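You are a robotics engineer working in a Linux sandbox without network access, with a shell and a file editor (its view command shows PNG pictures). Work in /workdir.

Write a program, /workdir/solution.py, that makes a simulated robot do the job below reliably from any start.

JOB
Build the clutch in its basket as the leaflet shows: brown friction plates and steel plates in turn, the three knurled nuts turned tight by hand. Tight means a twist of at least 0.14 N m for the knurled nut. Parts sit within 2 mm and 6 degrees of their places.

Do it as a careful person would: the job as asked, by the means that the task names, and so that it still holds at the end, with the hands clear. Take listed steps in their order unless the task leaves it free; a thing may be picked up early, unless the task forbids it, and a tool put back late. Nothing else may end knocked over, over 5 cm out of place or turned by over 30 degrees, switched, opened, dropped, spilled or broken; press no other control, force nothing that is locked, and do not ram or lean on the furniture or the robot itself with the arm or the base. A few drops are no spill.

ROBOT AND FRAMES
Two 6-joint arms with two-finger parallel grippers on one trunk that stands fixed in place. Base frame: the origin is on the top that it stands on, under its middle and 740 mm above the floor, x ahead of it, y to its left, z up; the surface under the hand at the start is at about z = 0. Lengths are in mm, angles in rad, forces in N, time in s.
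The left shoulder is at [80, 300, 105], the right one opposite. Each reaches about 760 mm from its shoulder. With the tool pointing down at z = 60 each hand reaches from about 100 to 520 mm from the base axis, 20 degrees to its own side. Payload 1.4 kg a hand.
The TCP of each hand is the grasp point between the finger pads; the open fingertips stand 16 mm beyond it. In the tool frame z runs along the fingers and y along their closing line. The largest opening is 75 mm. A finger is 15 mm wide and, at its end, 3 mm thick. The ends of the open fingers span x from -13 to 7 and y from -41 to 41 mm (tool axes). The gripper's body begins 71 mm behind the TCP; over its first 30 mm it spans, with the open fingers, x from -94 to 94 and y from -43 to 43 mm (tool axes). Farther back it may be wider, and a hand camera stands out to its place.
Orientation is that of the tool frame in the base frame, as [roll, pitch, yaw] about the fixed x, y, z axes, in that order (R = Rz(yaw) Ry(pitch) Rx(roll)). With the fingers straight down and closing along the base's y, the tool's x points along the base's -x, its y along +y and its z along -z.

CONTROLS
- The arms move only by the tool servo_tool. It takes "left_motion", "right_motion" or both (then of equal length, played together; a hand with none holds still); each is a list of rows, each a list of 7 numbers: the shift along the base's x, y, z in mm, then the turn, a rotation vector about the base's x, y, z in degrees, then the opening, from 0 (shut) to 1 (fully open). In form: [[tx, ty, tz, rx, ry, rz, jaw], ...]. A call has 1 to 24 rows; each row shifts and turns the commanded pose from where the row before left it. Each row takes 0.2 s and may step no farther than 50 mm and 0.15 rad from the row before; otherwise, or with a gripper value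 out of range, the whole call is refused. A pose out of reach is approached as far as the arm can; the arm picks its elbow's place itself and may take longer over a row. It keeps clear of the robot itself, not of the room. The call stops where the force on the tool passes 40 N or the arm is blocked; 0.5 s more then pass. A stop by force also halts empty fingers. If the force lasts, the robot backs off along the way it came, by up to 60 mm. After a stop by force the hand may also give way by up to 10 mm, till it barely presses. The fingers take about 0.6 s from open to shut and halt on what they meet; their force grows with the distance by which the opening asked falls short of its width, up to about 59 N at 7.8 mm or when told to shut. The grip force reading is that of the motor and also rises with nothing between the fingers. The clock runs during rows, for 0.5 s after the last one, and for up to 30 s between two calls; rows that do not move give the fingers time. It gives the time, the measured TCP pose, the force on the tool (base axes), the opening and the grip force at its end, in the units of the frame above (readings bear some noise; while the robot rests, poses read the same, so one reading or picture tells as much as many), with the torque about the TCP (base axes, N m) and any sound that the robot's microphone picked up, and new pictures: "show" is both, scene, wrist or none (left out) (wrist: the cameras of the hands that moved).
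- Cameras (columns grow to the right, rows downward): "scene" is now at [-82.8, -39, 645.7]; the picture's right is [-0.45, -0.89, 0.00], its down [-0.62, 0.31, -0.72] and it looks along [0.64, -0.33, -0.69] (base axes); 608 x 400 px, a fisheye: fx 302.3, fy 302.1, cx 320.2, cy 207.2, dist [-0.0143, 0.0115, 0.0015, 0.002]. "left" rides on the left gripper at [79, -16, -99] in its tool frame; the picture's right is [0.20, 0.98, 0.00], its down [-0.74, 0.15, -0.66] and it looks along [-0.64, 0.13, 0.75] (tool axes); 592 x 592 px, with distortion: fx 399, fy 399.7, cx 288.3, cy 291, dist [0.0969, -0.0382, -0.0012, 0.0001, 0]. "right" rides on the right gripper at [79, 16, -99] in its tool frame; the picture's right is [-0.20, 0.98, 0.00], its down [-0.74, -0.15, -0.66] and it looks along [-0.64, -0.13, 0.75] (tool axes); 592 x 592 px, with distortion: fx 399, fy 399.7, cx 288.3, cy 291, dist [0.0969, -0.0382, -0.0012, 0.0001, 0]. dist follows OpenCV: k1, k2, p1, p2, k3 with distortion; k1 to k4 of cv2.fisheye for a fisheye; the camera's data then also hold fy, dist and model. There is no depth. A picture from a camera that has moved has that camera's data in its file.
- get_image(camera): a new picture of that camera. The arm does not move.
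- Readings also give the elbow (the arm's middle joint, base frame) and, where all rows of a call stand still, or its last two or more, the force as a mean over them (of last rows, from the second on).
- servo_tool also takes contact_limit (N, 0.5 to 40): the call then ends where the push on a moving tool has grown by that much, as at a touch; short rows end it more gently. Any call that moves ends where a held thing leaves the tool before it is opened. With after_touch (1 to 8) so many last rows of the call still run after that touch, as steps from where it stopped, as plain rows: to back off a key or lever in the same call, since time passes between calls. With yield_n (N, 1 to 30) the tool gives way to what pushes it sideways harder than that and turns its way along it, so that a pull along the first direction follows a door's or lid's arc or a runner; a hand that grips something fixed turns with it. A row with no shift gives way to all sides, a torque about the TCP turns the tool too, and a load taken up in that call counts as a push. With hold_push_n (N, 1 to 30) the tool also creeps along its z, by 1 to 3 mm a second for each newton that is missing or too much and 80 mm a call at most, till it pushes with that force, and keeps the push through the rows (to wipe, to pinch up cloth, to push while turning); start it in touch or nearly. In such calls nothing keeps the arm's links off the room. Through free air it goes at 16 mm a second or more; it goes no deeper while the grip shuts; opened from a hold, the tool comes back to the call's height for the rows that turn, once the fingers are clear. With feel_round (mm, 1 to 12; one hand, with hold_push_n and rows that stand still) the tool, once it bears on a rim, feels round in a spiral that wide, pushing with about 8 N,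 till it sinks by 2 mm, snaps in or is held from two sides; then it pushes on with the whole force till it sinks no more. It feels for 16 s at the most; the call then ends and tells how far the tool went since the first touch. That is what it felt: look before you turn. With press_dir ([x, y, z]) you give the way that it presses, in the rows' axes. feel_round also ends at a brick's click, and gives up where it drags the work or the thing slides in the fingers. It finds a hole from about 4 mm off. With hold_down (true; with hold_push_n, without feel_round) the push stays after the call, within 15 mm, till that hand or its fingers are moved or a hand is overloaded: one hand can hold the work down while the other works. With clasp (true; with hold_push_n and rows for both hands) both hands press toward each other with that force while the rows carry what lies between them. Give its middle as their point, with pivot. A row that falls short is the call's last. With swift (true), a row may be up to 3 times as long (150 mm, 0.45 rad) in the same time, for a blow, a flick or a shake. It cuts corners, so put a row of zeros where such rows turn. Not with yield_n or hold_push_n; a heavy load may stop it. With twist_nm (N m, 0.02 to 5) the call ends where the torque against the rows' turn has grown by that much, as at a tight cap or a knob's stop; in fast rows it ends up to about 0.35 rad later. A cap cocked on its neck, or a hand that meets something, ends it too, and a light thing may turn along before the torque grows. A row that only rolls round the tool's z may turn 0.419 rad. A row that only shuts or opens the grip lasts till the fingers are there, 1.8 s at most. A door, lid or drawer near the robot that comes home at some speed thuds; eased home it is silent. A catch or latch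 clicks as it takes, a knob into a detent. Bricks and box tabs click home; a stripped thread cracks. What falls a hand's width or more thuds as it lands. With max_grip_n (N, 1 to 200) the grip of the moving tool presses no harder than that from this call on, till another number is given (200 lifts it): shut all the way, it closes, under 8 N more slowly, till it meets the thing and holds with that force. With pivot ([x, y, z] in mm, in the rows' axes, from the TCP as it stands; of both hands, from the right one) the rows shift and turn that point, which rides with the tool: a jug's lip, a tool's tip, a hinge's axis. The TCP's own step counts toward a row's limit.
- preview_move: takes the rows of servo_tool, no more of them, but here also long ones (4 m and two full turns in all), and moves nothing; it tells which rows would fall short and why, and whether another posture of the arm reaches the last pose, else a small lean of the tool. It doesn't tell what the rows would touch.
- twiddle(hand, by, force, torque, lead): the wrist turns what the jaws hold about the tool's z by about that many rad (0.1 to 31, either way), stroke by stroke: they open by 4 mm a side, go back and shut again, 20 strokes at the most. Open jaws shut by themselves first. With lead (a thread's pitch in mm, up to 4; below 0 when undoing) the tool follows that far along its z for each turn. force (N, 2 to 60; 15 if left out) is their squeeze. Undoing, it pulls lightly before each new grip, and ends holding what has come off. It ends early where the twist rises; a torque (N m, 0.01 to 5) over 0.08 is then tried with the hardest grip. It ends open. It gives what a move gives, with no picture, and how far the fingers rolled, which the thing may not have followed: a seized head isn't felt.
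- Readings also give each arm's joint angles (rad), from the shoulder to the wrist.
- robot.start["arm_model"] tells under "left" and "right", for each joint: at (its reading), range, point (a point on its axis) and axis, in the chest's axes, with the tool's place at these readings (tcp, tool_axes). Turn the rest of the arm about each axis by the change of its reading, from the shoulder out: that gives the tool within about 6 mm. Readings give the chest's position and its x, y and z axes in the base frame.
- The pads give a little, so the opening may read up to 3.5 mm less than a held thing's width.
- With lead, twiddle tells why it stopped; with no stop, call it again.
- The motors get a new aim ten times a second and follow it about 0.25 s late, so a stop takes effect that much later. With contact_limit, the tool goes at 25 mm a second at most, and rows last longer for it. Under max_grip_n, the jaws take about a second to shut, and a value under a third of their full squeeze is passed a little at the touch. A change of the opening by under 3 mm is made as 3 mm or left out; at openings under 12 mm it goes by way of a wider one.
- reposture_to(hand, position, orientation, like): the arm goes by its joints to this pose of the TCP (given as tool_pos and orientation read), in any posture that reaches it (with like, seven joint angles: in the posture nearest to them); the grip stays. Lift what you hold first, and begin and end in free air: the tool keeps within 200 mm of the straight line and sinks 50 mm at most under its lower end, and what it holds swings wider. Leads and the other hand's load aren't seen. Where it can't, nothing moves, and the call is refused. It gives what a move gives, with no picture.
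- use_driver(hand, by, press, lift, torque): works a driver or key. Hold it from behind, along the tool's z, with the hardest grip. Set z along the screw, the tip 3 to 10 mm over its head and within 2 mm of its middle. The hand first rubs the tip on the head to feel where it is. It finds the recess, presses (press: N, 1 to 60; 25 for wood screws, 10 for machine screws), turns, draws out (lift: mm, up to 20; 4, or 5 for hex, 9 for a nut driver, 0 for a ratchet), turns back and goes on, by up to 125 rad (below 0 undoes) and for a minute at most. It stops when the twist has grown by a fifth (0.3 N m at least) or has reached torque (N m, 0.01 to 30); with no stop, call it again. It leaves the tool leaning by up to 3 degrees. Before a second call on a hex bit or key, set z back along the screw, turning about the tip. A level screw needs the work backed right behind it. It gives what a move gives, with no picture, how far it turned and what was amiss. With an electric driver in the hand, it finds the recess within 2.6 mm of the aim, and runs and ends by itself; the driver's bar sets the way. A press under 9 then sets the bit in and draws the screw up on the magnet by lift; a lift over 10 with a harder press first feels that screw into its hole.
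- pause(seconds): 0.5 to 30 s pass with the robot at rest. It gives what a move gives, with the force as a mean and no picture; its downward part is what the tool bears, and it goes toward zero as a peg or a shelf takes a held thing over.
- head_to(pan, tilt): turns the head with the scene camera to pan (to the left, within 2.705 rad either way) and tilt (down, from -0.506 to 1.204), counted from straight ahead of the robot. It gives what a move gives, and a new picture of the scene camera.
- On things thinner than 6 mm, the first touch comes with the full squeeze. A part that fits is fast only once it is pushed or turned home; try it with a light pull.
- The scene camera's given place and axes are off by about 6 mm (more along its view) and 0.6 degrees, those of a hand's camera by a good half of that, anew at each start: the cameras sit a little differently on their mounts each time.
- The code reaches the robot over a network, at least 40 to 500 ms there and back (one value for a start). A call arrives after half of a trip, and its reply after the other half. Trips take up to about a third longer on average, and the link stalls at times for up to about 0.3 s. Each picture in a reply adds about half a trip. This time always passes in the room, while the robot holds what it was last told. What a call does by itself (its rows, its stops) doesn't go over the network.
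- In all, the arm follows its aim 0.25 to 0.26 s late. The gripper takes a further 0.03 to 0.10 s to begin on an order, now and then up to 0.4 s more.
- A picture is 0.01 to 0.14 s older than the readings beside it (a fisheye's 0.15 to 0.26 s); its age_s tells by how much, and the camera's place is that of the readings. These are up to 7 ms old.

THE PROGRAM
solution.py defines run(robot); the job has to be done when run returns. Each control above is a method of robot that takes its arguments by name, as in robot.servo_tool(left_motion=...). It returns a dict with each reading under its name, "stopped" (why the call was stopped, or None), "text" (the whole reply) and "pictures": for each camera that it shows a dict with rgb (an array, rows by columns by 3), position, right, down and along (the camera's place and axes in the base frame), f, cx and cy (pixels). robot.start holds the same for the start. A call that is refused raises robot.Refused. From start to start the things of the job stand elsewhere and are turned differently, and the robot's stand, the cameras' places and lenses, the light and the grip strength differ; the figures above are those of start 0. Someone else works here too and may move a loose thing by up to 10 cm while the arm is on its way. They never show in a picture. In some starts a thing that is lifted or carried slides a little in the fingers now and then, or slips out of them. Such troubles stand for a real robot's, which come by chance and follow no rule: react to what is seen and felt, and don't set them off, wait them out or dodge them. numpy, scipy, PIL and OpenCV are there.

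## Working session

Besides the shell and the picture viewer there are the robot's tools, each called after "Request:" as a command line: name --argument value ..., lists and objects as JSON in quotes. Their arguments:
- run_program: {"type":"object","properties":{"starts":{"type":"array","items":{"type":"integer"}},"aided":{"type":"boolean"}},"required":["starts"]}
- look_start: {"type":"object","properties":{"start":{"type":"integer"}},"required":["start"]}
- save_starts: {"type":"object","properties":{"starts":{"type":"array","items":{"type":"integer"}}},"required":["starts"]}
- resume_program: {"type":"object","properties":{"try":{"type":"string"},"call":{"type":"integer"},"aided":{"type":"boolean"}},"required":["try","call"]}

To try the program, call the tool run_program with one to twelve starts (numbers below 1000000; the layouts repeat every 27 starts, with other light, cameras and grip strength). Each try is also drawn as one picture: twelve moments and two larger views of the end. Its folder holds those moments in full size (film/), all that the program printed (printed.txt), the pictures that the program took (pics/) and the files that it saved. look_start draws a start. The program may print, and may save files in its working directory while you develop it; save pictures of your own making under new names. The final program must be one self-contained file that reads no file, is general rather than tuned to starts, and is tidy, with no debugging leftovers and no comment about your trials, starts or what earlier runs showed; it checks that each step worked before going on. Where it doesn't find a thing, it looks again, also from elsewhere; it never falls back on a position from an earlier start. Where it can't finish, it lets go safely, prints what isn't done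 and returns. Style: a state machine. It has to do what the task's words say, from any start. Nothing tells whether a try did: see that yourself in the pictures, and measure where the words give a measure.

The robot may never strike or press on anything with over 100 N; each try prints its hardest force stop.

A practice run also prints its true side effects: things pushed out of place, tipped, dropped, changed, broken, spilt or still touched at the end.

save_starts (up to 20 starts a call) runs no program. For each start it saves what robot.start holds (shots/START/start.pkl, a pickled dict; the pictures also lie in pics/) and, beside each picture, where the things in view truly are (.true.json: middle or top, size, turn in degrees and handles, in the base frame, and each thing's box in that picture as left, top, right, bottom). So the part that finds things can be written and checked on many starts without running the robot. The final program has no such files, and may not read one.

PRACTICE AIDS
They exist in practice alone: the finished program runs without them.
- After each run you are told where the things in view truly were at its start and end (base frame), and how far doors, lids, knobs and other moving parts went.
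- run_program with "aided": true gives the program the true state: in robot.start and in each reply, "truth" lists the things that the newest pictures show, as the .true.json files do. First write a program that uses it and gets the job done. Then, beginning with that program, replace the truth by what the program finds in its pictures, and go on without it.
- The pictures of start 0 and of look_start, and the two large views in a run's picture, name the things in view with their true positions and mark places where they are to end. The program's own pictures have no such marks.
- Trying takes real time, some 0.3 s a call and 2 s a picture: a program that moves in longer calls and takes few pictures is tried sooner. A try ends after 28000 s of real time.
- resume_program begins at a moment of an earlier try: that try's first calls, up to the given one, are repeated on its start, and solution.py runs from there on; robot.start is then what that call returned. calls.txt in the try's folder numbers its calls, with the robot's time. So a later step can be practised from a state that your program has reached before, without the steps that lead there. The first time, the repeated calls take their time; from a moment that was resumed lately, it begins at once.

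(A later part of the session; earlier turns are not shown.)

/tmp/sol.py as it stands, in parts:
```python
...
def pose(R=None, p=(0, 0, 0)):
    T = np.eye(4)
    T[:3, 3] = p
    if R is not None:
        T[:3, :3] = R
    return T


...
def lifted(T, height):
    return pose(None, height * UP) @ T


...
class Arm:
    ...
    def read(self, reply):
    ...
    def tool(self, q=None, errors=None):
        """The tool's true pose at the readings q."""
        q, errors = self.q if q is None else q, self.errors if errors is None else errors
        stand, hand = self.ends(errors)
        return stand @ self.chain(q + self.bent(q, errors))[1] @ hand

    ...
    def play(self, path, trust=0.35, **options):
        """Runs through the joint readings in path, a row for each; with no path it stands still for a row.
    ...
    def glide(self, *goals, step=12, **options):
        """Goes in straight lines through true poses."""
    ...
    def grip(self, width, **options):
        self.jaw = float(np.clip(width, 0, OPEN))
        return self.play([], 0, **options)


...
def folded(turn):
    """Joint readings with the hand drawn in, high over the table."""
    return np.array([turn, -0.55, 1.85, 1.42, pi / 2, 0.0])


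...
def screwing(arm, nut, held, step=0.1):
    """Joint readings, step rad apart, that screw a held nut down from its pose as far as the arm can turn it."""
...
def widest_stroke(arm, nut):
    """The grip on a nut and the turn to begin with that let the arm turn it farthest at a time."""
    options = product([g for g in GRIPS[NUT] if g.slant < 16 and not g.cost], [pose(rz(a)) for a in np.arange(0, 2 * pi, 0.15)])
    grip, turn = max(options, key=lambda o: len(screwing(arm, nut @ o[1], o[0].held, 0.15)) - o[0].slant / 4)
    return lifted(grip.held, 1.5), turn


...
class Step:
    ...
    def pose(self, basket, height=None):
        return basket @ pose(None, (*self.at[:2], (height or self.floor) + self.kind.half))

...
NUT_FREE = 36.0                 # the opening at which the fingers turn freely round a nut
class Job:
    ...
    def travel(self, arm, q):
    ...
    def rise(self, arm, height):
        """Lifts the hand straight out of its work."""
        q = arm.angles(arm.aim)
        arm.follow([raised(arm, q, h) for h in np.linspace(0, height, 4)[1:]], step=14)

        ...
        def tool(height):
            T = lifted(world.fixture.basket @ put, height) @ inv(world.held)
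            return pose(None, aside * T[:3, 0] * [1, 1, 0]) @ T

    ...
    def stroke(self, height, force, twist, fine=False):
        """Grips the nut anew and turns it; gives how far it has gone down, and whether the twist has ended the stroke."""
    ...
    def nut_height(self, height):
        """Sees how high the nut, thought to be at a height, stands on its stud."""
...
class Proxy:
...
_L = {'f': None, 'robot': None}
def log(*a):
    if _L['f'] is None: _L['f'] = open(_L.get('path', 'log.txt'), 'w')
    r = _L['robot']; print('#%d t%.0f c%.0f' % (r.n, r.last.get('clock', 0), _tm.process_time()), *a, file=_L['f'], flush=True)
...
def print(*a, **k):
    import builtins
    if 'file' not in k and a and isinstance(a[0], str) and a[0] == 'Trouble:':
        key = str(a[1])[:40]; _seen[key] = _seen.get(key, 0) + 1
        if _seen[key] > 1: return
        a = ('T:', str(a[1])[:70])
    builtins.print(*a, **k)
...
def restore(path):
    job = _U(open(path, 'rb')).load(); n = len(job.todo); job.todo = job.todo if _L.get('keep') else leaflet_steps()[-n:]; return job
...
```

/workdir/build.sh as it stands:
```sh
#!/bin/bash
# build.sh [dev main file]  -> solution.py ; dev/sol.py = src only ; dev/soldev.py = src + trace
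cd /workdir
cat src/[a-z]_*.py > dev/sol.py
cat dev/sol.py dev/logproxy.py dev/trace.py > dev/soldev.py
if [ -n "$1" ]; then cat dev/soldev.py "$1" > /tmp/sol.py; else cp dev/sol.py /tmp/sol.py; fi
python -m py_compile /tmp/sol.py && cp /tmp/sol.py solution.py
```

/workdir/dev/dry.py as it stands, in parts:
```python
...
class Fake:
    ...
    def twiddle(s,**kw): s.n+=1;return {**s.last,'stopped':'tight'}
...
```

```bash
cd /workdir; for r in 108 110 111 113 114 118 121 125 126 128 129 130; do echo "-- $r"; grep -a -B1 "PROBE" runs/020_start$r/log.txt | grep -av "^--" | cut -c1-420; done | head -90
```

```text
-- 108
#444 t953 c221    stroke [92.99 46.    0.22] deg 10 True tw 0.06 [-0.6 -0.5  0.8] [-0.2 0.2 0.7|-0.2 -0.9 -53.7]
#453 t962 c221    PROBE free -0.6/0.01 -0.2/0.01 -0.2/0.02 -0.2/0.01 -0.5/-0.02 -0.4/0.05 -0.6/-0.01 -0.2/0.01
#495 t1001 c221    PROBE tw 0.03 1.2:0.3/0.17 2.4:1.2/0.18 3.5:2.1/0.22 4.7:3.5/0.18 5.8:3.9/0.15 7.0:5.7/0.26 8.1:6.4/0.17 9.3:7.8/0.26 10.4:8.9/0.19 11.6:10.2/0.25 12.7:11.7/0.05 13.8:12.6/0.04 14.9:13.8/0.14 16.1:15.2/0.22 17.2:16.3/0.13 18.3:17.0/0.12 19.4:18.2/0.17 20.5:19.1/0.19 21.6:20.5/0.13 22.7:21.2/0.18 23.8:22.0/0.19 24.9:23.5/0.29 26.0:24.1/0.37 27.1:25.5/0.22 28.2:26.4/0.14 29.3:27.5/0.19 30.4:28.7/0.22
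#628 t1320 c227    stroke [93.6  44.    0.22] deg 52 True tw 0.01 [0.2 0.5 0.5] [-0.3 -0.2 0.4|-0.2 -0.3 -11.4]
#637 t1329 c227    PROBE free -0.3/-0.01 -0.1/-0.00 -0.6/0.02 0.1/-0.02 -0.4/0.05 -0.1/0.03 -0.4/0.06 -0.5/0.03
#679 t1369 c227    PROBE tw 0.04 1.4:0.1/0.13 2.6:0.9/0.20 3.8:1.9/0.22 5.0:3.6/0.20 6.2:4.3/0.20 7.3:5.5/0.21 8.5:6.8/0.29 9.7:8.1/0.22 10.8:9.3/0.15 12.0:10.6/0.20 13.2:11.8/0.19 14.3:13.1/0.18 15.5:14.3/0.14 16.6:15.5/0.14 17.7:16.6/0.15 18.9:17.5/0.09 20.0:19.0/0.14 21.1:19.9/0.04 22.3:21.0/0.12 23.4:22.3/0.15 24.5:23.2/0.14 25.6:24.4/0.04 26.7:25.6/0.13 27.8:26.6/0.15 28.9:27.8/0.21 30.0:28.7/0.15 31.1:29.7/0.20
-- 110
#397 t768 c117    stroke [92.99 44.    0.22] deg 22 True tw -0.03 [-0.8  0.7  0. ] [0.8 -1.0 -1.2|3.3 1.6 -42.1]
#406 t776 c117    PROBE free -0.4/0.02 -0.3/0.07 -0.1/0.02 -0.3/0.07 -0.6/0.02 -0.2/-0.07 -0.5/-0.01 0.0/0.01
#448 t811 c117    PROBE tw 0.03 1.2:0.3/0.12 2.4:0.9/0.26 3.6:2.1/0.29 4.8:3.1/0.22 5.9:4.2/0.22 7.1:5.6/0.18 8.3:6.5/0.30 9.5:8.2/0.17 10.6:9.1/0.19 11.8:10.4/0.16 12.9:11.5/0.24 14.1:12.5/0.19 15.2:13.4/0.22 16.4:14.7/0.41 17.5:15.5/0.28 18.7:16.6/0.35 19.8:17.8/0.24 20.9:18.7/0.23 22.1:19.7/0.26 23.2:20.8/0.30 24.3:21.8/0.38 25.4:23.1/0.44 26.5:24.5/0.30 27.7:25.7/0.29 28.8:26.9/0.25 29.9:27.8/0.31 31.0:29.2/0.28 
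#586 t1121 c123    stroke [93.26 44.    0.22] deg 16 True tw 0.02 [ 0.6  0.3 -0.8] [-0.4 -0.6 -3.2|3.2 2.4 -47.2]
#595 t1129 c123    PROBE free -0.3/0.02 -0.3/0.02 -0.2/0.02 -0.2/0.05 -0.1/0.09 -0.3/-0.00 -0.6/0.00 -0.2/0.05
#637 t1164 c123    PROBE tw 0.12 1.4:0.4/0.13 2.6:1.4/0.13 3.8:1.9/0.18 4.9:3.0/0.22 6.1:4.3/0.35 7.3:5.2/0.20 8.4:6.5/0.26 9.6:7.8/0.38 10.7:8.8/0.18 11.9:9.8/0.26 13.0:11.0/0.25 14.2:12.1/0.31 15.3:13.1/0.24 16.4:14.4/0.27 17.5:15.5/0.28 18.7:16.6/0.26 19.8:17.6/0.22 20.9:19.0/0.25 22.0:20.0/0.21 23.1:21.2/0.24 24.2:22.4/0.21 25.3:23.7/0.19 26.4:25.1/0.20 27.5:25.8/0.15 28.6:27.4/0.23 29.7:28.4/0.12 30.8:29.7/0.15 
-- 111
#489 t1063 c185    stroke [93.06 44.    0.22] deg 56 True tw -0.05 [1.4 1.7 1.5] [-0.2 -1.2 0.6|-0.4 -0.4 -6.8]
#498 t1073 c185    PROBE free -0.2/-0.02 -0.5/0.01 -0.3/0.01 -0.4/0.02 -0.2/-0.00 -0.5/-0.00 -0.5/0.08 -0.2/0.01
#540 t1116 c185    PROBE tw -0.05 1.7:0.3/0.12 2.8:1.4/0.26 4.0:2.2/0.21 5.2:3.5/0.19 6.4:4.5/0.31 7.5:5.8/0.28 8.7:6.4/0.21 9.8:7.7/0.20 11.0:8.9/0.26 12.1:10.4/0.23 13.3:11.4/0.22 14.4:12.9/0.30 15.6:13.6/0.17 16.7:14.9/0.25 17.9:16.2/0.24 19.0:17.0/0.20 20.1:18.6/0.18 21.3:19.6/0.20 22.4:20.8/0.20 23.5:21.7/0.16 24.6:23.2/0.20 25.8:24.6/0.17 26.9:25.2/0.12 28.0:26.7/0.14 29.1:28.2/0.17 30.2:28.8/0.08 31.3:30.2/0.1
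#678 t1456 c191    stroke [93.45 44.    0.22] deg 16 True tw -0.03 [2.5 2.5 0.7] [-1.8 1.5 3.4|-3.2 -2.8 -48.1]
#687 t1466 c191    PROBE free -0.5/-0.01 -0.6/0.07 -0.9/0.02 -0.6/0.01 -0.5/0.06 -0.5/0.01 -0.6/-0.02 -0.3/0.02
#729 t1509 c191    PROBE tw -0.00 1.7:0.2/0.04 2.8:1.3/0.15 4.0:2.3/0.14 5.2:3.4/0.18 6.3:4.7/0.19 7.5:5.4/0.18 8.6:6.4/0.22 9.8:7.8/0.26 10.9:9.2/0.18 12.1:9.9/0.20 13.2:11.2/0.22 14.4:12.3/0.18 15.5:13.3/0.23 16.6:14.5/0.27 17.8:15.6/0.22 18.9:16.6/0.21 20.0:17.7/0.25 21.1:18.8/0.19 22.3:20.1/0.21 23.4:21.7/0.19 24.5:22.1/0.17 25.6:23.5/0.21 26.7:25.0/0.14 27.8:26.0/0.14 28.9:26.9/0.19 30.0:28.2/0.11 31.1:29.6/0.13
-- 113
#428 t802 c119    stroke [92.59 44.    0.22] deg 22 True tw 0.04 [-0.2 -0.5  0.7] [-0.7 -1.4 0.3|2.7 0.9 -41.3]
#437 t810 c119    PROBE free 0.1/0.04 -0.3/0.10 -0.2/0.04 -0.2/0.03 0.1/0.04 -0.3/0.08 -0.3/0.01 0.0/-0.04
#479 t846 c119    PROBE tw 0.02 1.0:0.1/0.11 2.1:0.9/0.17 3.3:2.3/0.12 4.4:3.1/0.13 5.6:4.4/0.16 6.8:5.6/0.22 7.9:6.5/0.21 9.1:7.7/0.15 10.2:8.6/0.20 11.4:9.6/0.21 12.5:10.7/0.27 13.6:11.7/0.28 14.8:12.8/0.26 15.9:13.8/0.21 17.0:14.9/0.23 18.2:15.9/0.26 19.3:17.2/0.35 20.4:18.1/0.23 21.5:19.3/0.40 22.6:20.3/0.21 23.8:22.0/0.23 24.9:22.9/0.28 26.0:23.8/0.21 27.1:25.0/0.24 28.2:26.0/0.19 29.3:27.6/0.18 30.4:28.7/0.20 3
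#785 t1383 c130    stroke [93.15 44.    0.22] deg 29 True tw 0.00 [2.  1.6 1.4] [-0.2 -1.0 -1.3|2.0 0.3 -34.0]
#794 t1391 c130    PROBE free -0.0/0.08 0.1/0.06 -0.2/0.06 -0.2/0.03 -0.1/0.07 0.0/0.03 -0.2/0.03 -0.2/0.04
#836 t1427 c130    PROBE tw -0.04 0.9:0.1/0.12 2.1:0.7/0.17 3.3:1.7/0.16 4.4:2.8/0.22 5.6:4.3/0.28 6.7:5.2/0.16 7.9:6.4/0.25 9.0:7.7/0.18 10.1:8.9/0.22 11.3:9.9/0.16 12.4:11.0/0.19 13.5:12.4/0.28 14.7:13.6/0.19 15.8:14.5/0.16 16.9:15.7/0.16 18.0:16.8/0.10 19.1:18.0/0.21 20.3:18.8/0.13 21.4:19.9/0.22 22.5:21.0/0.18 23.6:21.9/0.30 24.7:22.9/0.26 25.8:23.9/0.22 26.9:25.0/0.22 28.0:26.2/0.31 29.1:26.9/0.28 30.2:28.1/0.24
-- 114
#432 t925 c156    stroke [92.98 44.    0.22] deg 23 True tw -0.07 [0.  0.7 0.5] [-0.3 0.1 -0.3|0.7 0.4 -40.9]
#441 t933 c156    PROBE free -0.7/0.01 -0.6/0.03 -0.7/0.05 -0.8/-0.01 -0.8/0.04 -0.8/0.03 -0.3/0.06 -0.6/0.01
#483 t972 c156    PROBE tw -0.02 1.6:0.2/0.09 2.7:0.8/0.18 3.9:2.0/0.21 5.1:3.2/0.18 6.3:4.3/0.18 7.4:5.7/0.20 8.6:6.7/0.22 9.7:7.8/0.18 10.9:9.1/0.17 12.0:10.1/0.18 13.2:11.2/0.18 14.3:12.8/0.25 15.5:13.9/0.22 16.6:14.8/0.17 17.7:15.9/0.19 18.8:17.1/0.20 20.0:18.2/0.26 21.1:18.9/0.22 22.2:20.4/0.21 23.3:21.1/0.23 24.4:22.4/0.25 25.5:23.2/0.26 26.6:24.1/0.25 27.7:25.3/0.25 28.8:26.6/0.35 29.9:27.6/0.38 31.0:28.4/0.27
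#618 t1283 c162    stroke [93.36 44.    0.22] deg 11 True tw 0.01 [ 1.1 -1.3  1.6] [-0.3 0.2 -1.1|1.0 0.2 -53.0]
#627 t1291 c162    PROBE free -0.2/0.04 -0.2/0.06 -0.4/0.01 -0.4/-0.06 -0.2/0.00 -0.1/0.06 -0.7/-0.03 -0.2/0.01
#669 t1330 c162    PROBE tw 0.03 1.5:0.2/0.12 2.7:1.0/0.22 3.9:2.1/0.21 5.0:3.2/0.22 6.2:4.5/0.20 7.3:5.4/0.20 8.5:6.6/0.19 9.6:8.0/0.27 10.7:9.2/0.21 11.8:10.1/0.17 13.0:11.3/0.17 14.1:12.4/0.16 15.2:13.8/0.17 16.3:14.9/0.15 17.4:16.1/0.19 18.5:17.0/0.18 19.6:17.9/0.21 20.7:19.2/0.31 21.8:20.0/0.21 22.9:21.0/0.22 24.0:21.9/0.32 25.0:22.7/0.32 26.1:23.9/0.17 27.2:25.0/0.29 28.3:26.0/0.35 29.3:27.2/0.25 30.4:28.2/0.27
-- 118
#415 t820 c111    stroke [93.19 46.    0.22] deg 10 True tw -0.01 [-0.2 -0.1  0.5] [-0.8 0.1 1.4|0.2 2.8 -53.0]
#424 t828 c111    PROBE free -0.0/-0.03 -0.2/0.09 -0.0/0.09 -0.3/0.05 -0.0/0.02 -0.4/0.01 -0.1/0.05 -0.5/0.00
#466 t866 c111    PROBE tw 0.09 1.4:0.4/0.16 2.5:1.0/0.18 3.7:2.1/0.36 4.9:3.1/0.15 6.0:4.5/0.29 7.2:5.4/0.18 8.3:6.5/0.28 9.5:7.4/0.27 10.6:8.7/0.23 11.8:10.0/0.25 12.9:11.0/0.31 14.1:12.2/0.31 15.2:13.4/0.33 16.3:14.5/0.13 17.5:15.9/0.20 18.6:17.0/0.16 19.7:18.0/0.18 20.9:19.2/0.15 22.0:20.3/0.12 23.1:21.9/0.07 24.2:22.7/0.13 25.3:24.3/-0.01 26.5:25.2/0.15 27.6:26.5/0.15 28.7:27.6/0.14 29.8:28.3/0.10 30.9:29.2/0.16
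#635 t1234 c120    stroke [93.08 44.    0.22] deg 53 True tw 0.02 [2.1 1.7 0.8] [-0.7 -1.4 0.3|-0.1 0.4 -10.3]
#644 t1243 c120    PROBE free -0.1/0.06 -0.7/0.07 -0.6/0.05 -0.5/-0.01 -0.5/0.02 -0.3/0.05 -0.4/0.09 -0.4/0.06
#686 t1281 c120    PROBE tw -0.02 1.7:0.2/0.11 2.9:1.2/0.23 4.0:2.3/0.14 5.2:3.4/0.15 6.4:4.5/0.16 7.6:5.7/0.16 8.7:6.7/0.17 9.9:7.8/0.31 11.1:8.9/0.18 12.2:10.3/0.14 13.4:11.4/0.16 14.5:12.6/0.18 15.7:13.5/0.14 16.8:14.6/0.17 18.0:16.4/0.17 19.1:17.3/0.12 20.2:18.5/0.14 21.4:19.8/0.09 22.5:21.1/0.11 23.6:22.2/0.10 24.8:23.3/0.07 25.9:24.9/0.18 27.0:25.7/0.09 28.1:26.7/0.12 29.2:27.5/0.29 30.4:28.5/0.19 31.5:29.4/0.1
-- 121
#458 t948 c117    stroke [93.13 44.    0.22] deg 26 True tw 0.01 [-0.2  0.5  0.2] [-0.9 1.2 -1.1|1.9 1.3 -38.3]
#467 t957 c117    PROBE free -0.1/0.04 -0.0/0.09 -0.3/-0.02 -0.4/0.07 -0.2/0.04 -0.4/0.01 -0.4/0.02 -0.2/0.08
#509 t1000 c117    PROBE tw -0.02 1.5:0.2/0.21 2.7:0.9/0.13 3.9:2.1/0.22 5.1:3.5/0.22 6.3:4.8/0.20 7.5:5.9/0.16 8.7:7.1/0.15 9.8:8.0/0.14 11.0:9.4/0.14 12.2:10.6/0.19 13.3:11.8/0.14 14.5:13.1/0.16 15.6:14.4/0.18 16.8:15.4/0.17 17.9:16.5/0.26 19.1:17.5/0.27 20.2:18.5/0.20 21.3:19.4/0.21 22.5:20.3/0.19 23.6:21.7/0.23 24.7:22.6/0.27 25.9:23.8/0.27 27.0:24.6/0.28 28.1:25.6/0.22 29.2:27.0/0.37 30.3:28.1/0.38 31.4:28.8/0.2
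#644 t1324 c123    stroke [93.56 44.    0.22] deg 24 True tw -0.01 [0.  1.9 1.5] [-0.7 0.9 -2.1|1.8 1.3 -40.4]
#653 t1333 c123    PROBE free -0.1/0.06 0.0/0.01 -0.0/0.05 -0.4/-0.02 0.1/0.07 -0.2/0.03 -0.2/0.00 -0.1/0.02
#695 t1376 c123    PROBE tw 0.05 1.0:0.4/0.10 2.1:0.9/0.14 3.3:2.2/0.23 4.5:2.8/0.17 5.7:4.3/0.16 6.9:5.7/0.15 8.0:7.0/0.23 9.2:7.6/0.15 10.3:8.7/0.17 11.5:10.1/0.17 12.6:11.4/0.18 13.8:12.6/0.20 14.9:13.6/0.22 16.1:14.5/0.23 17.2:15.5/0.17 18.3:16.3/0.20 19.5:17.4/0.24 20.6:18.5/0.28 21.7:19.5/0.26 22.8:20.5/0.23 23.9:21.7/0.26 25.0:22.9/0.27 26.1:23.8/0.37 27.2:25.4/0.13 28.3:26.4/0.19 29.4:27.4/0.20 30.5:28.7/0.21
-- 125
#422 t805 c127    stroke [93.23 44.    0.22] deg 30 True tw 0.04 [1.2 1.  0.1] [-0.3 -0.5 0.5|-0.1 0.0 -33.8]
#431 t813 c127    PROBE free 0.0/0.01 -0.1/0.07 0.1/0.07 -0.3/0.07 -0.1/0.02 -0.2/0.05 -0.0/0.01 -0.2/-0.01
#473 t846 c127    PROBE tw -0.02 1.2:0.2/0.10 2.4:1.1/0.23 3.5:2.4/0.19 4.7:3.3/0.14 5.9:4.4/0.18 7.0:5.6/0.28 8.2:7.0/0.17 9.3:8.3/0.18 10.5:9.5/0.19 11.6:10.7/0.22 12.8:11.4/0.13 13.9:13.0/0.07 15.0:13.7/0.14 16.2:15.4/0.13 17.3:16.0/0.17 18.4:17.1/0.15 19.5:18.6/0.23 20.7:19.5/0.19 21.8:20.3/0.22 22.9:21.6/0.24 24.0:22.3/0.27 25.1:23.8/0.23 26.2:24.6/0.29 27.3:25.6/0.27 28.4:26.9/0.39 29.5:28.0/0.25 30.6:29.2/0.16
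#611 t1141 c133    stroke [93.4  44.    0.22] deg 23 True tw 0.02 [0.1 0.5 0.3] [0.2 -1.8 0.8|-0.1 -0.0 -40.5]
#620 t1148 c133    PROBE free 0.0/0.02 -0.1/0.03 0.0/0.07 0.1/0.04 0.0/0.07 0.1/0.04 -0.1/0.05 0.2/0.02
#662 t1181 c133    PROBE tw -0.00 1.1:0.2/0.11 2.2:1.0/0.21 3.4:2.4/0.24 4.6:3.3/0.13 5.7:5.0/0.19 6.9:6.1/0.18 8.0:6.9/0.19 9.2:8.1/0.21 10.3:9.1/0.21 11.4:10.3/0.15 12.6:11.2/0.18 13.7:12.0/0.17 14.8:13.5/0.29 15.9:14.6/0.25 17.0:15.9/0.26 18.2:16.6/0.27 19.3:18.2/0.20 20.4:18.9/0.30 21.5:19.9/0.23 22.6:21.4/0.20 23.7:22.5/0.20 24.8:23.2/0.22 25.9:24.6/0.23 27.0:25.7/0.19 28.1:27.0/0.25 29.1:28.0/0.17 30.2:29.2/0.1
-- 126
#400 t804 c106    stroke [93.15 44.    0.22] deg 60 True tw -0.01 [ 0.9 -0.4  0.1] [-0.5 -1.8 0.1|0.0 0.2 -2.9]
#409 t813 c106    PROBE free -0.0/-0.00 0.2/0.03 -0.1/0.04 -0.2/0.03 0.0/0.07 -0.2/0.03 -0.3/0.05 -0.1/0.04
#451 t852 c106    PROBE tw 0.05 1.2:0.5/0.05 2.4:1.5/0.15 3.6:2.3/0.17 4.8:3.5/0.23 6.0:4.6/0.15 7.2:6.1/0.21 8.4:7.0/0.20 9.5:8.4/0.20 10.7:9.3/0.26 11.9:10.3/0.21 13.0:11.2/0.25 14.2:12.7/0.24 15.4:13.9/0.30 16.5:14.9/0.20 17.7:16.3/0.25 18.8:17.4/0.33 19.9:18.3/0.16 21.1:19.9/0.24 22.2:20.8/0.22 23.4:22.0/0.31 24.5:23.2/0.18 25.6:24.5/0.26 26.7:25.9/0.19 27.8:26.8/0.20 29.0:27.8/0.16 30.1:29.2/0.13 31.2:30.0/0.10 
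#602 t1195 c113    stroke [93.47 46.    0.22] deg 17 True tw 0.01 [0.1 1.3 0.6] [-1.3 1.3 -1.5|0.4 1.1 -46.5]
#611 t1204 c113    PROBE free -0.1/0.01 -0.2/-0.07 -0.6/0.02 -0.2/0.02 -0.6/0.01 -0.8/-0.02 -0.2/0.03 -0.2/0.01
#653 t1242 c114    PROBE tw 0.03 1.5:0.4/0.11 2.7:1.7/0.11 3.9:2.6/0.23 5.0:3.5/0.14 6.2:4.8/0.15 7.4:6.0/0.17 8.6:7.2/0.25 9.7:8.0/0.31 10.9:8.7/0.22 12.1:10.1/0.24 13.2:11.4/0.26 14.4:12.5/0.36 15.5:13.4/0.27 16.7:14.4/0.34 17.8:15.6/0.23 18.9:17.0/0.21 20.1:18.3/0.22 21.2:19.5/0.24 22.3:20.6/0.31 23.4:22.0/0.18 24.5:22.7/0.18 25.6:23.8/0.17 26.8:25.1/0.28 27.9:26.2/0.15 29.0:27.2/0.22 30.1:28.7/0.05 31.1:29.7/0.17
-- 128
#423 t918 c116    stroke [93.37 44.    0.22] deg 28 True tw -0.03 [0.8 1.1 1. ] [0.1 -0.8 2.4|-2.1 0.0 -35.5]
#432 t927 c117    PROBE free -0.1/-0.05 -0.0/0.02 -0.1/0.08 -0.0/0.08 0.0/0.05 -0.1/0.10 -0.2/0.01 -0.2/0.05
#474 t971 c117    PROBE tw 0.08 1.2:0.5/0.25 2.4:1.2/0.17 3.6:1.9/0.32 4.7:3.0/0.23 5.9:4.5/0.17 7.0:5.4/0.22 8.2:6.6/0.19 9.3:7.6/0.20 10.5:9.2/0.20 11.6:10.0/0.18 12.8:11.6/0.27 13.9:12.4/0.19 15.0:13.7/0.18 16.2:14.7/0.15 17.3:15.8/0.19 18.4:17.3/0.19 19.5:18.0/0.15 20.7:19.5/0.24 21.8:20.2/0.14 22.9:21.5/0.17 24.0:22.2/0.16 25.1:23.5/0.36 26.2:24.5/0.30 27.3:25.6/0.26 28.4:26.5/0.23 29.5:27.7/0.27 30.6:28.6/0.26 
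#611 t1315 c123    stroke [93.65 44.    0.22] deg 47 True tw -0.01 [0.3 2.2 0.5] [-0.1 -1.5 1.0|-0.8 -0.1 -15.8]
#620 t1325 c123    PROBE free -0.2/0.01 -0.3/0.02 -0.4/0.03 -0.2/0.03 -0.4/0.02 -0.2/0.01 -0.5/0.04 -0.4/0.02
#662 t1369 c123    PROBE tw 0.01 1.4:0.2/0.12 2.6:0.8/0.36 3.7:1.7/0.21 4.9:3.3/0.14 6.1:4.6/0.26 7.2:5.7/0.17 8.3:7.1/0.16 9.5:8.8/0.16 10.6:9.4/0.12 11.8:11.0/0.13 12.9:12.2/0.12 14.0:13.1/0.15 15.1:14.1/0.09 16.2:15.3/0.12 17.4:16.3/0.20 18.5:17.2/0.19 19.6:18.1/0.20 20.7:19.1/0.31 21.8:20.5/0.31 22.9:21.1/0.23 24.0:22.2/0.22 25.1:23.3/0.22 26.2:24.6/0.23 27.2:25.8/0.24 28.3:27.1/0.21 29.4:28.0/0.21 30.5:29.3/0.23
-- 129
#399 t858 c143    stroke [92.75 44.    0.22] deg 18 True tw 0.06 [-0.3  1.3  0.3] [0.5 -0.8 -1.0|1.6 2.7 -45.7]
#408 t867 c143    PROBE free -0.1/0.06 -0.1/0.05 -0.3/0.05 -0.3/0.03 -0.3/0.05 -0.1/0.03 -0.1/0.02 -0.3/0.04
#450 t907 c143    PROBE tw 0.06 1.2:0.2/0.10 2.4:1.3/0.13 3.6:2.7/0.11 4.7:3.9/0.10 5.9:4.8/0.07 7.0:6.0/0.20 8.2:6.8/0.11 9.3:7.9/0.18 10.5:9.1/0.17 11.6:10.2/0.23 12.7:11.5/0.16 13.9:12.5/0.17 15.0:13.4/0.21 16.1:14.5/0.17 17.3:15.8/0.22 18.4:16.8/0.18 19.5:17.9/0.21 20.6:19.1/0.22 21.7:20.1/0.14 22.8:21.4/0.16 23.9:22.5/0.17 25.0:23.7/0.19 26.1:25.0/0.20 27.2:26.0/0.17 28.3:27.1/0.13 29.4:28.2/0.12 30.5:29.0/0.20 
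#667 t1338 c151    stroke [92.89 44.    0.22] deg 29 True tw -0.02 [1.4 0.8 0.8] [0.4 -0.9 -1.9|1.2 2.1 -35.2]
#676 t1346 c151    PROBE free -0.6/0.04 -0.5/0.07 -0.7/0.00 -0.7/0.03 -0.5/0.09 -0.4/0.04 -0.5/0.07 -0.5/0.04
#718 t1386 c151    PROBE tw 0.03 1.5:0.5/0.09 2.7:1.5/0.20 3.9:2.5/0.15 5.0:3.3/0.16 6.2:4.4/0.20 7.4:5.6/0.19 8.5:7.0/0.16 9.7:8.0/0.17 10.9:9.2/0.18 12.0:10.4/0.17 13.2:11.7/0.19 14.3:12.8/0.20 15.4:13.8/0.17 16.6:15.1/0.11 17.7:16.1/0.13 18.8:17.7/0.16 20.0:18.7/0.26 21.1:19.9/0.14 22.2:20.7/0.31 23.3:22.1/0.19 24.4:23.0/0.10 25.5:23.7/0.15 26.6:24.8/0.29 27.8:25.7/0.26 28.9:26.9/0.19 29.9:27.9/0.35 31.0:29.0/0.21
-- 130
#391 t807 c118    stroke [92.86 44.    0.22] deg 49 True tw -0.01 [ 0.  -0.2  1. ] [-0.6 -0.8 0.1|0.4 -0.4 -13.8]
#400 t816 c118    PROBE free 0.1/0.03 -0.0/0.06 0.5/0.04 -0.1/0.05 -0.2/0.02 -0.1/0.00 0.2/0.07 -0.1/0.09
#442 t857 c118    PROBE tw 0.07 1.3:0.4/0.18 2.5:1.1/0.15 3.6:2.4/0.22 4.8:3.4/0.18 5.9:4.5/0.17 7.1:5.7/0.13 8.2:7.0/0.20 9.4:8.3/0.17 10.5:9.0/0.24 11.7:10.6/0.17 12.8:11.6/0.20 13.9:12.7/0.14 15.1:13.7/0.11 16.2:15.2/0.13 17.3:16.5/0.12 18.4:17.4/0.06 19.5:18.8/0.08 20.6:19.7/0.13 21.8:20.8/0.06 22.9:21.9/0.19 24.0:22.9/0.24 25.1:23.6/0.15 26.1:24.8/0.20 27.2:25.9/0.16 28.3:26.9/0.19 29.4:28.0/0.26 30.5:28.9/0.17 
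#582 t1191 c124    stroke [92.66 44.    0.22] deg 37 True tw 0.04 [ 0.4  0.1 -0.2] [-0.7 -1.6 -0.8|0.2 -0.8 -25.5]
#591 t1200 c124    PROBE free -0.3/-0.03 -0.0/0.02 -0.4/-0.06 -0.1/0.05 -0.3/0.02 -0.6/0.00 -0.5/-0.03 -0.2/0.03
#633 t1241 c124    PROBE tw -0.05 1.5:0.5/0.10 2.7:1.4/0.09 3.9:2.6/0.09 5.0:3.8/0.09 6.2:4.9/0.06 7.3:6.1/0.16 8.5:7.2/0.12 9.6:7.9/0.18 10.7:9.4/0.18 11.9:10.0/0.20 13.0:11.1/0.26 14.1:12.7/0.20 15.3:13.4/0.23 16.4:14.5/0.09 17.5:15.7/0.20 18.6:17.1/0.18 19.7:18.2/0.18 20.8:19.1/0.20 21.9:20.6/0.15 23.0:21.8/0.15 24.1:22.9/0.12 25.2:23.8/0.16 26.3:25.2/0.22 27.3:26.1/0.13 28.4:27.2/0.14 29.5:28.5/0.13 30.6:29.3/0.1
```

```bash
cd /workdir && cat /tmp/t9.py; python /tmp/t9.py 020 | cut -c1-260
```

```text
import sys,glob,re,collections; sys.path.insert(0,'/workdir/dev')
from replay import *
for d in sorted(glob.glob('/workdir/runs/%s*'%sys.argv[1])):
    run=d.split('/')[-1];C=calls(run);keys=collections.Counter();F=[]
    for i,c in enumerate(C):
        if not isinstance(c[2],dict): print(run,i,'REFUSED',c[2]);continue
        for k in c[2]:
            if not re.match('left_|right_|chest|clock|text|stopped|pictures|truth|head|arm_model|(left|right) (joint|elbow)',k): keys[k,str(c[2][k])[:50]]+=1
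        if c[2].get('stopped') and 'torque' not in c[2]['stopped']: keys[i,c[2]['stopped'][:80]]+=1
        F.append((max(norm(c[2]['right_ft_force']),norm(c[2]['left_ft_force'])),i))
    print(run,dict(keys),'maxF',[(round(f),i) for f,i in sorted(F)[-3:]])
020_start108 {(62, 'stopped in row 4 (right hand): the held thing left the tool; the commanded pose '): 1, (138, 'stopped in row 3 (right hand): the held thing left the tool; the commanded pose '): 1, (197, 'stopped in row 4 (right hand): the held thing left t
020_start110 {} maxF [(13, 180), (15, 314), (15, 278)]
020_start111 {} maxF [(13, 75), (13, 212), (14, 322)]
020_start113 {(182, 'stopped in row 4 (right hand): the held thing left the tool; the commanded pose '): 1} maxF [(16, 506), (17, 501), (17, 226)]
020_start114 {} maxF [(13, 358), (14, 275), (15, 243)]
020_start118 360 REFUSED row 1 steps farther than a row can; nothing moved
020_start118 {} maxF [(15, 273), (16, 554), (17, 559)]
020_start121 {} maxF [(13, 267), (14, 317), (14, 342)]
020_start125 {} maxF [(13, 340), (13, 224), (14, 283)]
020_start126 {} maxF [(14, 117), (15, 119), (16, 23)]
020_start128 {} maxF [(13, 310), (14, 220), (14, 295)]
020_start129 {} maxF [(14, 54), (14, 97), (14, 302)]
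020_start130 {} maxF [(13, 308), (14, 222), (14, 293)]
```

```bash
cd /workdir && python - <<'E'
import re,glob,numpy as np
np.set_printoptions(precision=2,suppress=True,linewidth=200)
for f in sorted(glob.glob('runs/020_*/log.txt')):
    L=open(f,errors='ignore').read().split('\n')
    for a,b in zip(L,L[1:]):
        if 'PROBE free' in a:
            fr=np.array([float(x.split('/')[1]) for x in a.split() if '/' in x])
            v=np.array([[float(y) for y in re.split('[:/]',x)[:3]] for x in b.split() if '/' in x])
            t=v[2:,2]; sm=np.convolve(t,np.ones(5)/5,'valid')
            print(f[5:17],'free %.3f'%fr.mean(),'mean %.3f'%t.mean(),'net %.3f'%(t.mean()-fr.mean()),sm[::2])
E
grep -a -n "tighten\|run_down\|nut_height" runs/020_start110/log.txt | head -8; ls runs/020_start110/snap | tail -12; grep -n "NUT = \|^NUT\|PITCH" src/b_shapes.py; sed -n '/def nut_shape/,/^$/p' src/b_shapes.py; head -c 600 runs/020_start110/calls.txt; sed -n 388,400p runs/020_start110/calls.txt | cut -c1-200
```

```text
020_start108 free 0.010 mean 0.187 net 0.177 [0.2  0.21 0.18 0.13 0.12 0.16 0.15 0.17 0.23 0.24 0.23 0.24 0.28 0.25 0.19 0.17 0.13 0.12]
020_start108 free 0.020 mean 0.165 net 0.145 [0.22 0.21 0.21 0.17 0.16 0.13 0.11 0.12 0.12 0.13 0.17 0.19 0.2  0.18 0.18 0.17 0.15 0.15]
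020_start110 free 0.016 mean 0.239 net 0.223 [0.24 0.21 0.21 0.2  0.27 0.3  0.27 0.28 0.34 0.33 0.29 0.24 0.22 0.21 0.2  0.18 0.17 0.17]
020_start110 free 0.031 mean 0.225 net 0.194 [0.24 0.27 0.27 0.25 0.27 0.25 0.24 0.23 0.21 0.2  0.17 0.19 0.19 0.22 0.2  0.2  0.21 0.22]
020_start111 free 0.014 mean 0.200 net 0.186 [0.24 0.25 0.22 0.24 0.24 0.21 0.2  0.19 0.17 0.16 0.12 0.13 0.16 0.19 0.21 0.22 0.22 0.2 ]
020_start111 free 0.020 mean 0.188 net 0.168 [0.18 0.21 0.22 0.2  0.22 0.24 0.22 0.2  0.18 0.17 0.14 0.14 0.13 0.12 0.15 0.19 0.22 0.23]
020_start113 free 0.038 mean 0.212 net 0.175 [0.17 0.19 0.21 0.24 0.25 0.26 0.29 0.28 0.27 0.23 0.2  0.18 0.17 0.16 0.16 0.14 0.21 0.24]
020_start113 free 0.050 mean 0.207 net 0.157 [0.21 0.22 0.2  0.21 0.2  0.16 0.16 0.21 0.24 0.26 0.25 0.28 0.26 0.24 0.22 0.2  0.18 0.14]
020_start114 free 0.028 mean 0.235 net 0.207 [0.2  0.19 0.19 0.2  0.2  0.21 0.22 0.23 0.24 0.27 0.3  0.31 0.28 0.29 0.28 0.26 0.24 0.21]
020_start114 free 0.011 mean 0.224 net 0.212 [0.2  0.21 0.2  0.18 0.17 0.18 0.22 0.25 0.25 0.29 0.27 0.29 0.28 0.26 0.21 0.23 0.2  0.19]
020_start118 free 0.035 mean 0.191 net 0.156 [0.25 0.25 0.27 0.29 0.26 0.2  0.16 0.13 0.09 0.11 0.14 0.15 0.17 0.21 0.21 0.2  0.21 0.17]
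020_start118 free 0.049 mean 0.175 net 0.126 [0.16 0.2  0.19 0.16 0.16 0.15 0.13 0.1  0.11 0.15 0.16 0.2  0.19 0.23 0.25 0.22 0.2  0.19]
020_start121 free 0.041 mean 0.213 net 0.172 [0.19 0.16 0.15 0.16 0.18 0.22 0.23 0.22 0.25 0.28 0.3  0.29 0.25 0.23 0.23 0.22 0.19 0.15]
020_start121 free 0.028 mean 0.194 net 0.167 [0.19 0.17 0.18 0.19 0.2  0.21 0.23 0.25 0.28 0.24 0.22 0.18 0.17 0.17 0.17 0.15 0.13 0.17]
020_start125 free 0.036 mean 0.194 net 0.158 [0.19 0.2  0.18 0.15 0.13 0.16 0.19 0.23 0.25 0.29 0.27 0.27 0.23 0.23 0.19 0.16 0.14 0.13]
020_start125 free 0.043 mean 0.195 net 0.153 [0.19 0.2  0.19 0.2  0.23 0.25 0.25 0.23 0.22 0.22 0.2  0.18 0.13 0.13 0.14 0.16 0.19 0.22]
020_start126 free 0.036 mean 0.199 net 0.163 [0.19 0.2  0.22 0.25 0.25 0.25 0.24 0.22 0.23 0.2  0.16 0.12 0.1  0.14 0.18 0.2  0.2  0.2 ]
020_start126 free 0.001 mean 0.202 net 0.201 [0.19 0.22 0.26 0.27 0.29 0.25 0.24 0.23 0.22 0.2  0.17 0.11 0.08 0.11 0.18 0.23 0.22 0.2 ]
020_start128 free 0.043 mean 0.231 net 0.189 [0.23 0.2  0.21 0.2  0.2  0.17 0.18 0.17 0.23 0.26 0.26 0.27 0.27 0.27 0.27 0.27 0.27 0.23]
020_start128 free 0.022 mean 0.196 net 0.173 [0.19 0.17 0.14 0.12 0.14 0.16 0.24 0.25 0.24 0.22 0.22 0.21 0.21 0.2  0.19 0.18 0.18 0.21]
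020_start129 free 0.041 mean 0.193 net 0.152 [0.12 0.15 0.17 0.19 0.19 0.2  0.19 0.18 0.17 0.17 0.16 0.19 0.21 0.22 0.24 0.27 0.26 0.23]
020_start129 free 0.048 mean 0.192 net 0.144 [0.17 0.18 0.17 0.18 0.16 0.17 0.2  0.2  0.21 0.2  0.26 0.25 0.23 0.22 0.21 0.19 0.16 0.15]
020_start130 free 0.045 mean 0.159 net 0.114 [0.18 0.18 0.2  0.17 0.14 0.1  0.09 0.14 0.17 0.19 0.2  0.18 0.15 0.16 0.16 0.16 0.14 0.14]
020_start130 free 0.000 mean 0.180 net 0.180 [0.1  0.14 0.19 0.21 0.2  0.18 0.18 0.16 0.16 0.15 0.16 0.16 0.19 0.2  0.23 0.22 0.23 0.23]
426:#349 t642 c115 == run_down  
428:#351 t644 c116    nut_height 99.5 -> 98.9 0.64 (26.5,0.1,105.9 t0 y0) TRUE none turn 0.3
435:#372 t704 c116    nut_height 95.8 -> 95.5 0.64 (26.4,0.1,102.5 t1 y0) TRUE none turn 0.3
443:#393 t760 c117    nut_height 93.0 -> 93.0 0.56 (26.2,-0.1,100.0 t1 y0) TRUE none turn 0.2
444:#393 t760 c117 == tighten  
473:#477 t853 c119 == run_down  
475:#479 t855 c119    nut_height 99.3 -> 98.7 0.62 (-12.7,23.2,105.7 t0 y-1) TRUE none turn -1.5
482:#500 t915 c120    nut_height 95.6 -> 95.2 0.57 (-12.6,23.3,102.2 t0 y-1) TRUE none turn -1.5
0320_insert.pkl
0327_check.pkl
0328_choose.pkl
0337_insert.pkl
0349_run_down.pkl
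0451_choose.pkl
0460_insert.pkl
0477_run_down.pkl
0522_choose.pkl
0530_insert.pkl
0542_run_down.pkl
0640_choose.pkl
116:PITCH = 1.0                     # of the studs' thread
232:NUT = Kind('knurled nut', 3, turned(
1 5.0 s servo_tool
2 7.2 s servo_tool
3 8.1 s servo_tool
4 11.2 s servo_tool
5 12.0 s servo_tool
6 15.3 s servo_tool
7 16.2 s servo_tool
8 19.0 s servo_tool
9 19.9 s servo_tool
10 26.7 s servo_tool
11 27.6 s servo_tool
12 33.7 s servo_tool
13 34.5 s servo_tool
14 42.1 s servo_tool
15 43.0 s servo_tool
16 45.7 s servo_tool
17 46.5 s servo_tool
18 54.6 s servo_tool
19 55.4 s servo_tool
20 67.4 s servo_tool
21 69.9 s servo_tool
22 70.7 s servo_tool
23 75.7 s servo_tool
24 76.6 s servo_tool
25 80.2 s servo_tool
26 81.0 s servo_tool
27 86.1 s servo_tool
28 86.9 s servo_tool
29 90.7 s servo_tool
30 388 752.1 s servo_tool
389 755.5 s servo_tool
390 757.7 s servo_tool
391 758.7 s servo_tool
392 759.7 s servo_tool
393 760.5 s servo_tool
394 761.6 s servo_tool
395 762.9 s servo_tool
396 767.4 s servo_tool
397 768.4 s servo_tool
398 769.5 s servo_tool
399 770.3 s servo_tool
400 771.1 s servo_tool
```

```bash
cd /workdir && sed -n 228,240p src/b_shapes.py && cat > dev/m_tight.py <<'E'
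def run(robot):
    robot = _L['robot'] = Proxy(robot); _L['keep'] = True
    job = restore('/workdir/runs/020_start110/snap/0349_run_down.pkl')
    try: experiment(job, robot)
    except Exception: log(_tb.format_exc()); print(_tb.format_exc()[-600:])
def experiment(job, robot):
    w, arm, step = job.world, job.world.right, job.todo[0]
    arm.read(robot.start); arm.aim = arm.reading; arm.jaw = NUT_FREE
    H = 93.2
    job.hold = held, turn = widest_stroke(arm, step.pose(w.fixture.basket, H))
    def yaw(tag):
        q = arm.q.copy(); job.rise(arm, 30); up = arm.q.copy()
        for k in range(2):
            r = robot.get_image(camera='scene'); t = r['truth']; t = t['things'] if isinstance(t, dict) else t
            n = [x for x in t if 'nut' in x['name'] and x['centre'][2] > 80]
            if n or k: break
            job.travel(arm, folded(-0.6))
        log('YAW', tag, k, len(t), [(x['yaw'], x['centre']) for x in n], [x['yaw'] for x in t if 'basket' in x['name'] or 'pressure' in x['name']])
        if k: job.travel(arm, up)
        arm.glide(lifted(arm.tool(q), 6), arm.tool(q)); job.nut_height(H)
    def slow(force, n, da=0.05):
        nut = step.pose(w.fixture.basket, H) @ turn
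        path = screwing(arm, nut, held, da)
        arm.play([q for q in path[::-int(.3 / da)] if q[5] < arm.q[5] - 0.05] + path[:1], 0, swift=True)
        arm.grip(0, max_grip_n=force); tw = []; g = robot.last['right_grip_force']
        for q in path[1:n + 1]:
            r = arm.play([q], 0); tw.append(arm.twist)
            if r.get('sound') or r['stopped']: log('SOUND', r.get('sound'), r['stopped']); break
        log('SLOW', force, 'grip', g, 'w', arm.width, 'mean %.3f' % np.mean(tw[1:]), np.array(tw))
        arm.grip(NUT_FREE, max_grip_n=200)
    yaw('begin')
    slow(18, 14); yaw('18')
    slow(30, 14); yaw('30')
    job.stroke(H, 44, 0.224, fine=True); yaw('44 stop')
    slow(44, 14); yaw('44')
    slow(200, 14); yaw('200')
    slow(200, 28); yaw('200 long')
    nut = step.pose(w.fixture.basket, H) @ turn
    path = screwing(arm, nut, held, .05); tw = []
    arm.play([q for q in path[::-6] if q[5] < arm.q[5] - 0.05] + path[:1], 0, swift=True)
    for q in path[1:29]: arm.play([q], 0); tw.append(arm.twist)
    log('FREE mean %.3f' % np.mean(tw[1:]), np.array(tw))
    r = robot.twiddle(hand='right', by=1.0, force=60, torque=0.14, lead=1.0); arm.read(r); arm.aim = arm.reading; print(r['text'][-300:]); arm.grip(NUT_FREE); yaw('twiddle')
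    job.rise(arm, 30)
E
./build.sh dev/m_tight.py
```

```text
    8.5, 14, 'red', (11, 7), (8.5, 5))
RETAINER = Kind('spring retainer', 3, turned(
    [(4.05, -2), (9.3, -2), (9.8, -1.6), (9.8, 1.6), (9.95, 2), (4.05, 2), (3.3, 0.8), (3.3, -0.8), (4.05, -2)], (0, 1, 4, 5)),
    10, 2, 'grey', (6.5, 3.6), (10, 0))
NUT = Kind('knurled nut', 3, turned(
    [(3, -7), (6.1, -7), (6.1, -3.4), (9.4, -3.4), (9.85, -2.8), (9.85, 6.4), (9.6, 7), (3, 7), (3, -7)], (0, 1, 2, 3, 6, 7)),
    10, 7, 'yellow', (9.5, 6), (10, 2), either_way=False)
PLATES = (FRICTION, STEEL, PRESSURE)
SMALL = (BEARING, PIN, SPRING, RETAINER, NUT)

BASE, BASKET, STAND, RACK = base_shape(), basket_shape(), stand_shape(), rack_shape()
STANDS = list(product((-110, 30), (-305, -165, 165, 305)))
FIXED = ([(BASE, pose())] + [(STAND, pose(None, (x, y, 0))) for x, y in STANDS]
```

Request:
resume_program --try "020_start110" --call 393 --aided true

```text
start 110: the program ran to its end; ended at 979 s after 170 calls; force stops 0; side effects: none; picture: runs/021_start110/film.png
truly, at the start (base frame, mm): friction plate middle [180.0, 65.0, 14.0], turned -90.0 degrees; steel clutch plate middle [180.0, -405.0, 13.0], turned -86.0 degrees; friction plate middle [180.0, -265.0, 14.0], turned -96.0 degrees; steel clutch plate middle [320.0, 65.0, 13.0], turned -78.0 degrees; friction plate middle [180.0, 205.0, 14.0], turned -102.0 degrees; steel clutch plate middle [320.0, -265.0, 13.0], turned -70.0 degrees; friction plate middle [320.0, 205.0, 14.0], turned -108.0 degrees; pressure plate middle [221.0, -426.0, 22.0], turned -41.0 degrees; release bearing middle [449.0, -45.0, 5.0], turned -148.0 degrees; clutch spring middle [543.0, 208.0, 14.0], turned 87.0 degrees; spring retainer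 middle [425.0, 115.0, 22.0], turned -90.0 degrees; clutch spring middle [498.0, 218.0, 14.0], turned 88.0 degrees; clutch spring middle [422.0, -110.0, 14.0], turned 30.0 degrees; knurled nut middle [463.0, -142.0, 7.0], turned 54.0 degrees; knurled nut middle [487.0, -267.0, 7.0], turned -6.0 degrees; knurled nut middle [464.0, -398.0, 7.0], turned -44.0 degrees
truly, at the end (base frame, mm): friction plate middle [290.0, -100.0, 53.0], turned -151.0 degrees; friction plate middle [290.0, -100.0, 48.0], turned -91.0 degrees; pressure plate middle [290.0, -100.0, 65.0], turned 28.0 degrees; release bearing middle [291.0, -100.0, 75.0], turned 144.0 degrees; lifter pin middle [291.0, -100.0, 81.0], turned 117.0 degrees; clutch spring middle [278.0, -77.0, 75.0], turned 36.0 degrees; spring retainer middle [277.0, -122.0, 91.0], turned -84.0 degrees; clutch spring middle [277.0, -122.0, 75.0], turned 6.0 degrees; spring retainer middle [277.0, -77.0, 91.0], turned 165.0 degrees; clutch spring middle [317.0, -99.0, 75.0], turned 21.0 degrees; spring retainer middle [316.0, -101.0, 91.0], turned -177.0 degrees; knurled nut middle [463.0, -142.0, 7.0], turned 54.0 degrees; knurled nut middle [487.0, -267.0, 7.0], turned -6.0 degrees; knurled nut middle [316.0, -100.0, 100.0], turned 23.0 degrees; clutch basket middle [290.0, -100.0, 55.0], turned -91.0 degrees; leaflet middle [612.0, -163.0, 133.0], turned -91.0 degrees
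3, 0.307, 0.0, 1.492, 1.257, 1.607, 0.525]
right_elbow: [138.9, -238.9, 356.8]
chest position: [0.0, 0.0, 105.0]
chest axes: [[1.0, 0.0, 0.0], [0.0, 1.0, 0.0], [0.0, 0.0, 1.0]]
head pan, tilt: [-0.459, 0.817]
fingers rolled: 0.0
strokes: 2
stopped: the twist at the wrist rose to the torque asked for
```

```bash
cd /workdir; grep -a "YAW\|SLOW\|FREE\|SOUND\|stroke\|Trace" runs/021_start110/log.txt | cut -c1-330
```

```text
#2 t0 c1 YAW begin 0 16 [(59.0, [317.0, -100.0, 100.0])] [30.0, -90.0]
#20 t780 c1 SLOW 18 grip 14.7 w 18.9 mean 0.135 [0.16 0.2  0.13 0.15 0.18 0.11 0.14 0.09 0.1  0.09 0.17 0.09 0.14 0.16]
#23 t0 c1 YAW 18 0 16 [(57.0, [317.0, -100.0, 100.0])] [30.0, -90.0]
#41 t800 c2 SLOW 30 grip 27.2 w 18.7 mean 0.169 [0.13 0.23 0.2  0.17 0.14 0.19 0.2  0.24 0.15 0.16 0.13 0.13 0.13 0.12]
#44 t0 c2 YAW 30 0 16 [(48.0, [317.0, -100.0, 100.0])] [30.0, -90.0]
#50 t811 c2    stroke [93.2  44.    0.22] deg 20 True tw 0.00 [2.5 3.1 2.7] [1.0 -1.2 -2.0|3.7 1.7 -44.0]
#52 t0 c2 YAW 44 stop 0 16 [(42.0, [316.0, -101.0, 100.0])] [28.0, -92.0]
#70 t829 c2 SLOW 44 grip 40.0 w 18.7 mean 0.225 [0.18 0.24 0.3  0.19 0.2  0.06 0.21 0.21 0.35 0.26 0.27 0.24 0.2  0.2 ]
#73 t0 c2 YAW 44 0 16 [(36.0, [316.0, -101.0, 100.0])] [28.0, -92.0]
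#91 t848 c3 SLOW 200 grip 51.1 w 18.5 mean 0.272 [0.2  0.25 0.32 0.3  0.2  0.29 0.19 0.2  0.25 0.24 0.28 0.34 0.38 0.3 ]
#94 t0 c3 YAW 200 0 16 [(29.0, [316.0, -101.0, 100.0])] [28.0, -92.0]
#126 t878 c3 SLOW 200 grip 50.5 w 18.4 mean 0.296 [0.17 0.26 0.22 0.22 0.28 0.32 0.39 0.31 0.34 0.33 0.29 0.34 0.36 0.48 0.37 0.36 0.31 0.24 0.24 0.22 0.2  0.22 0.32 0.28 0.33 0.35 0.23 0.22]
#129 t0 c3 YAW 200 long 0 16 [(23.0, [316.0, -101.0, 100.0])] [28.0, -92.0]
#160 t909 c4 FREE mean 0.031 [ 0.06  0.08  0.01 -0.05  0.    0.04  0.08  0.03  0.05  0.02  0.04  0.01 -0.04 -0.    0.06  0.04  0.04  0.06  0.06  0.04  0.    0.07  0.04  0.03  0.06  0.08  0.01 -0.01]
#166 t0 c4 YAW twiddle 1 16 [] [28.0]
```

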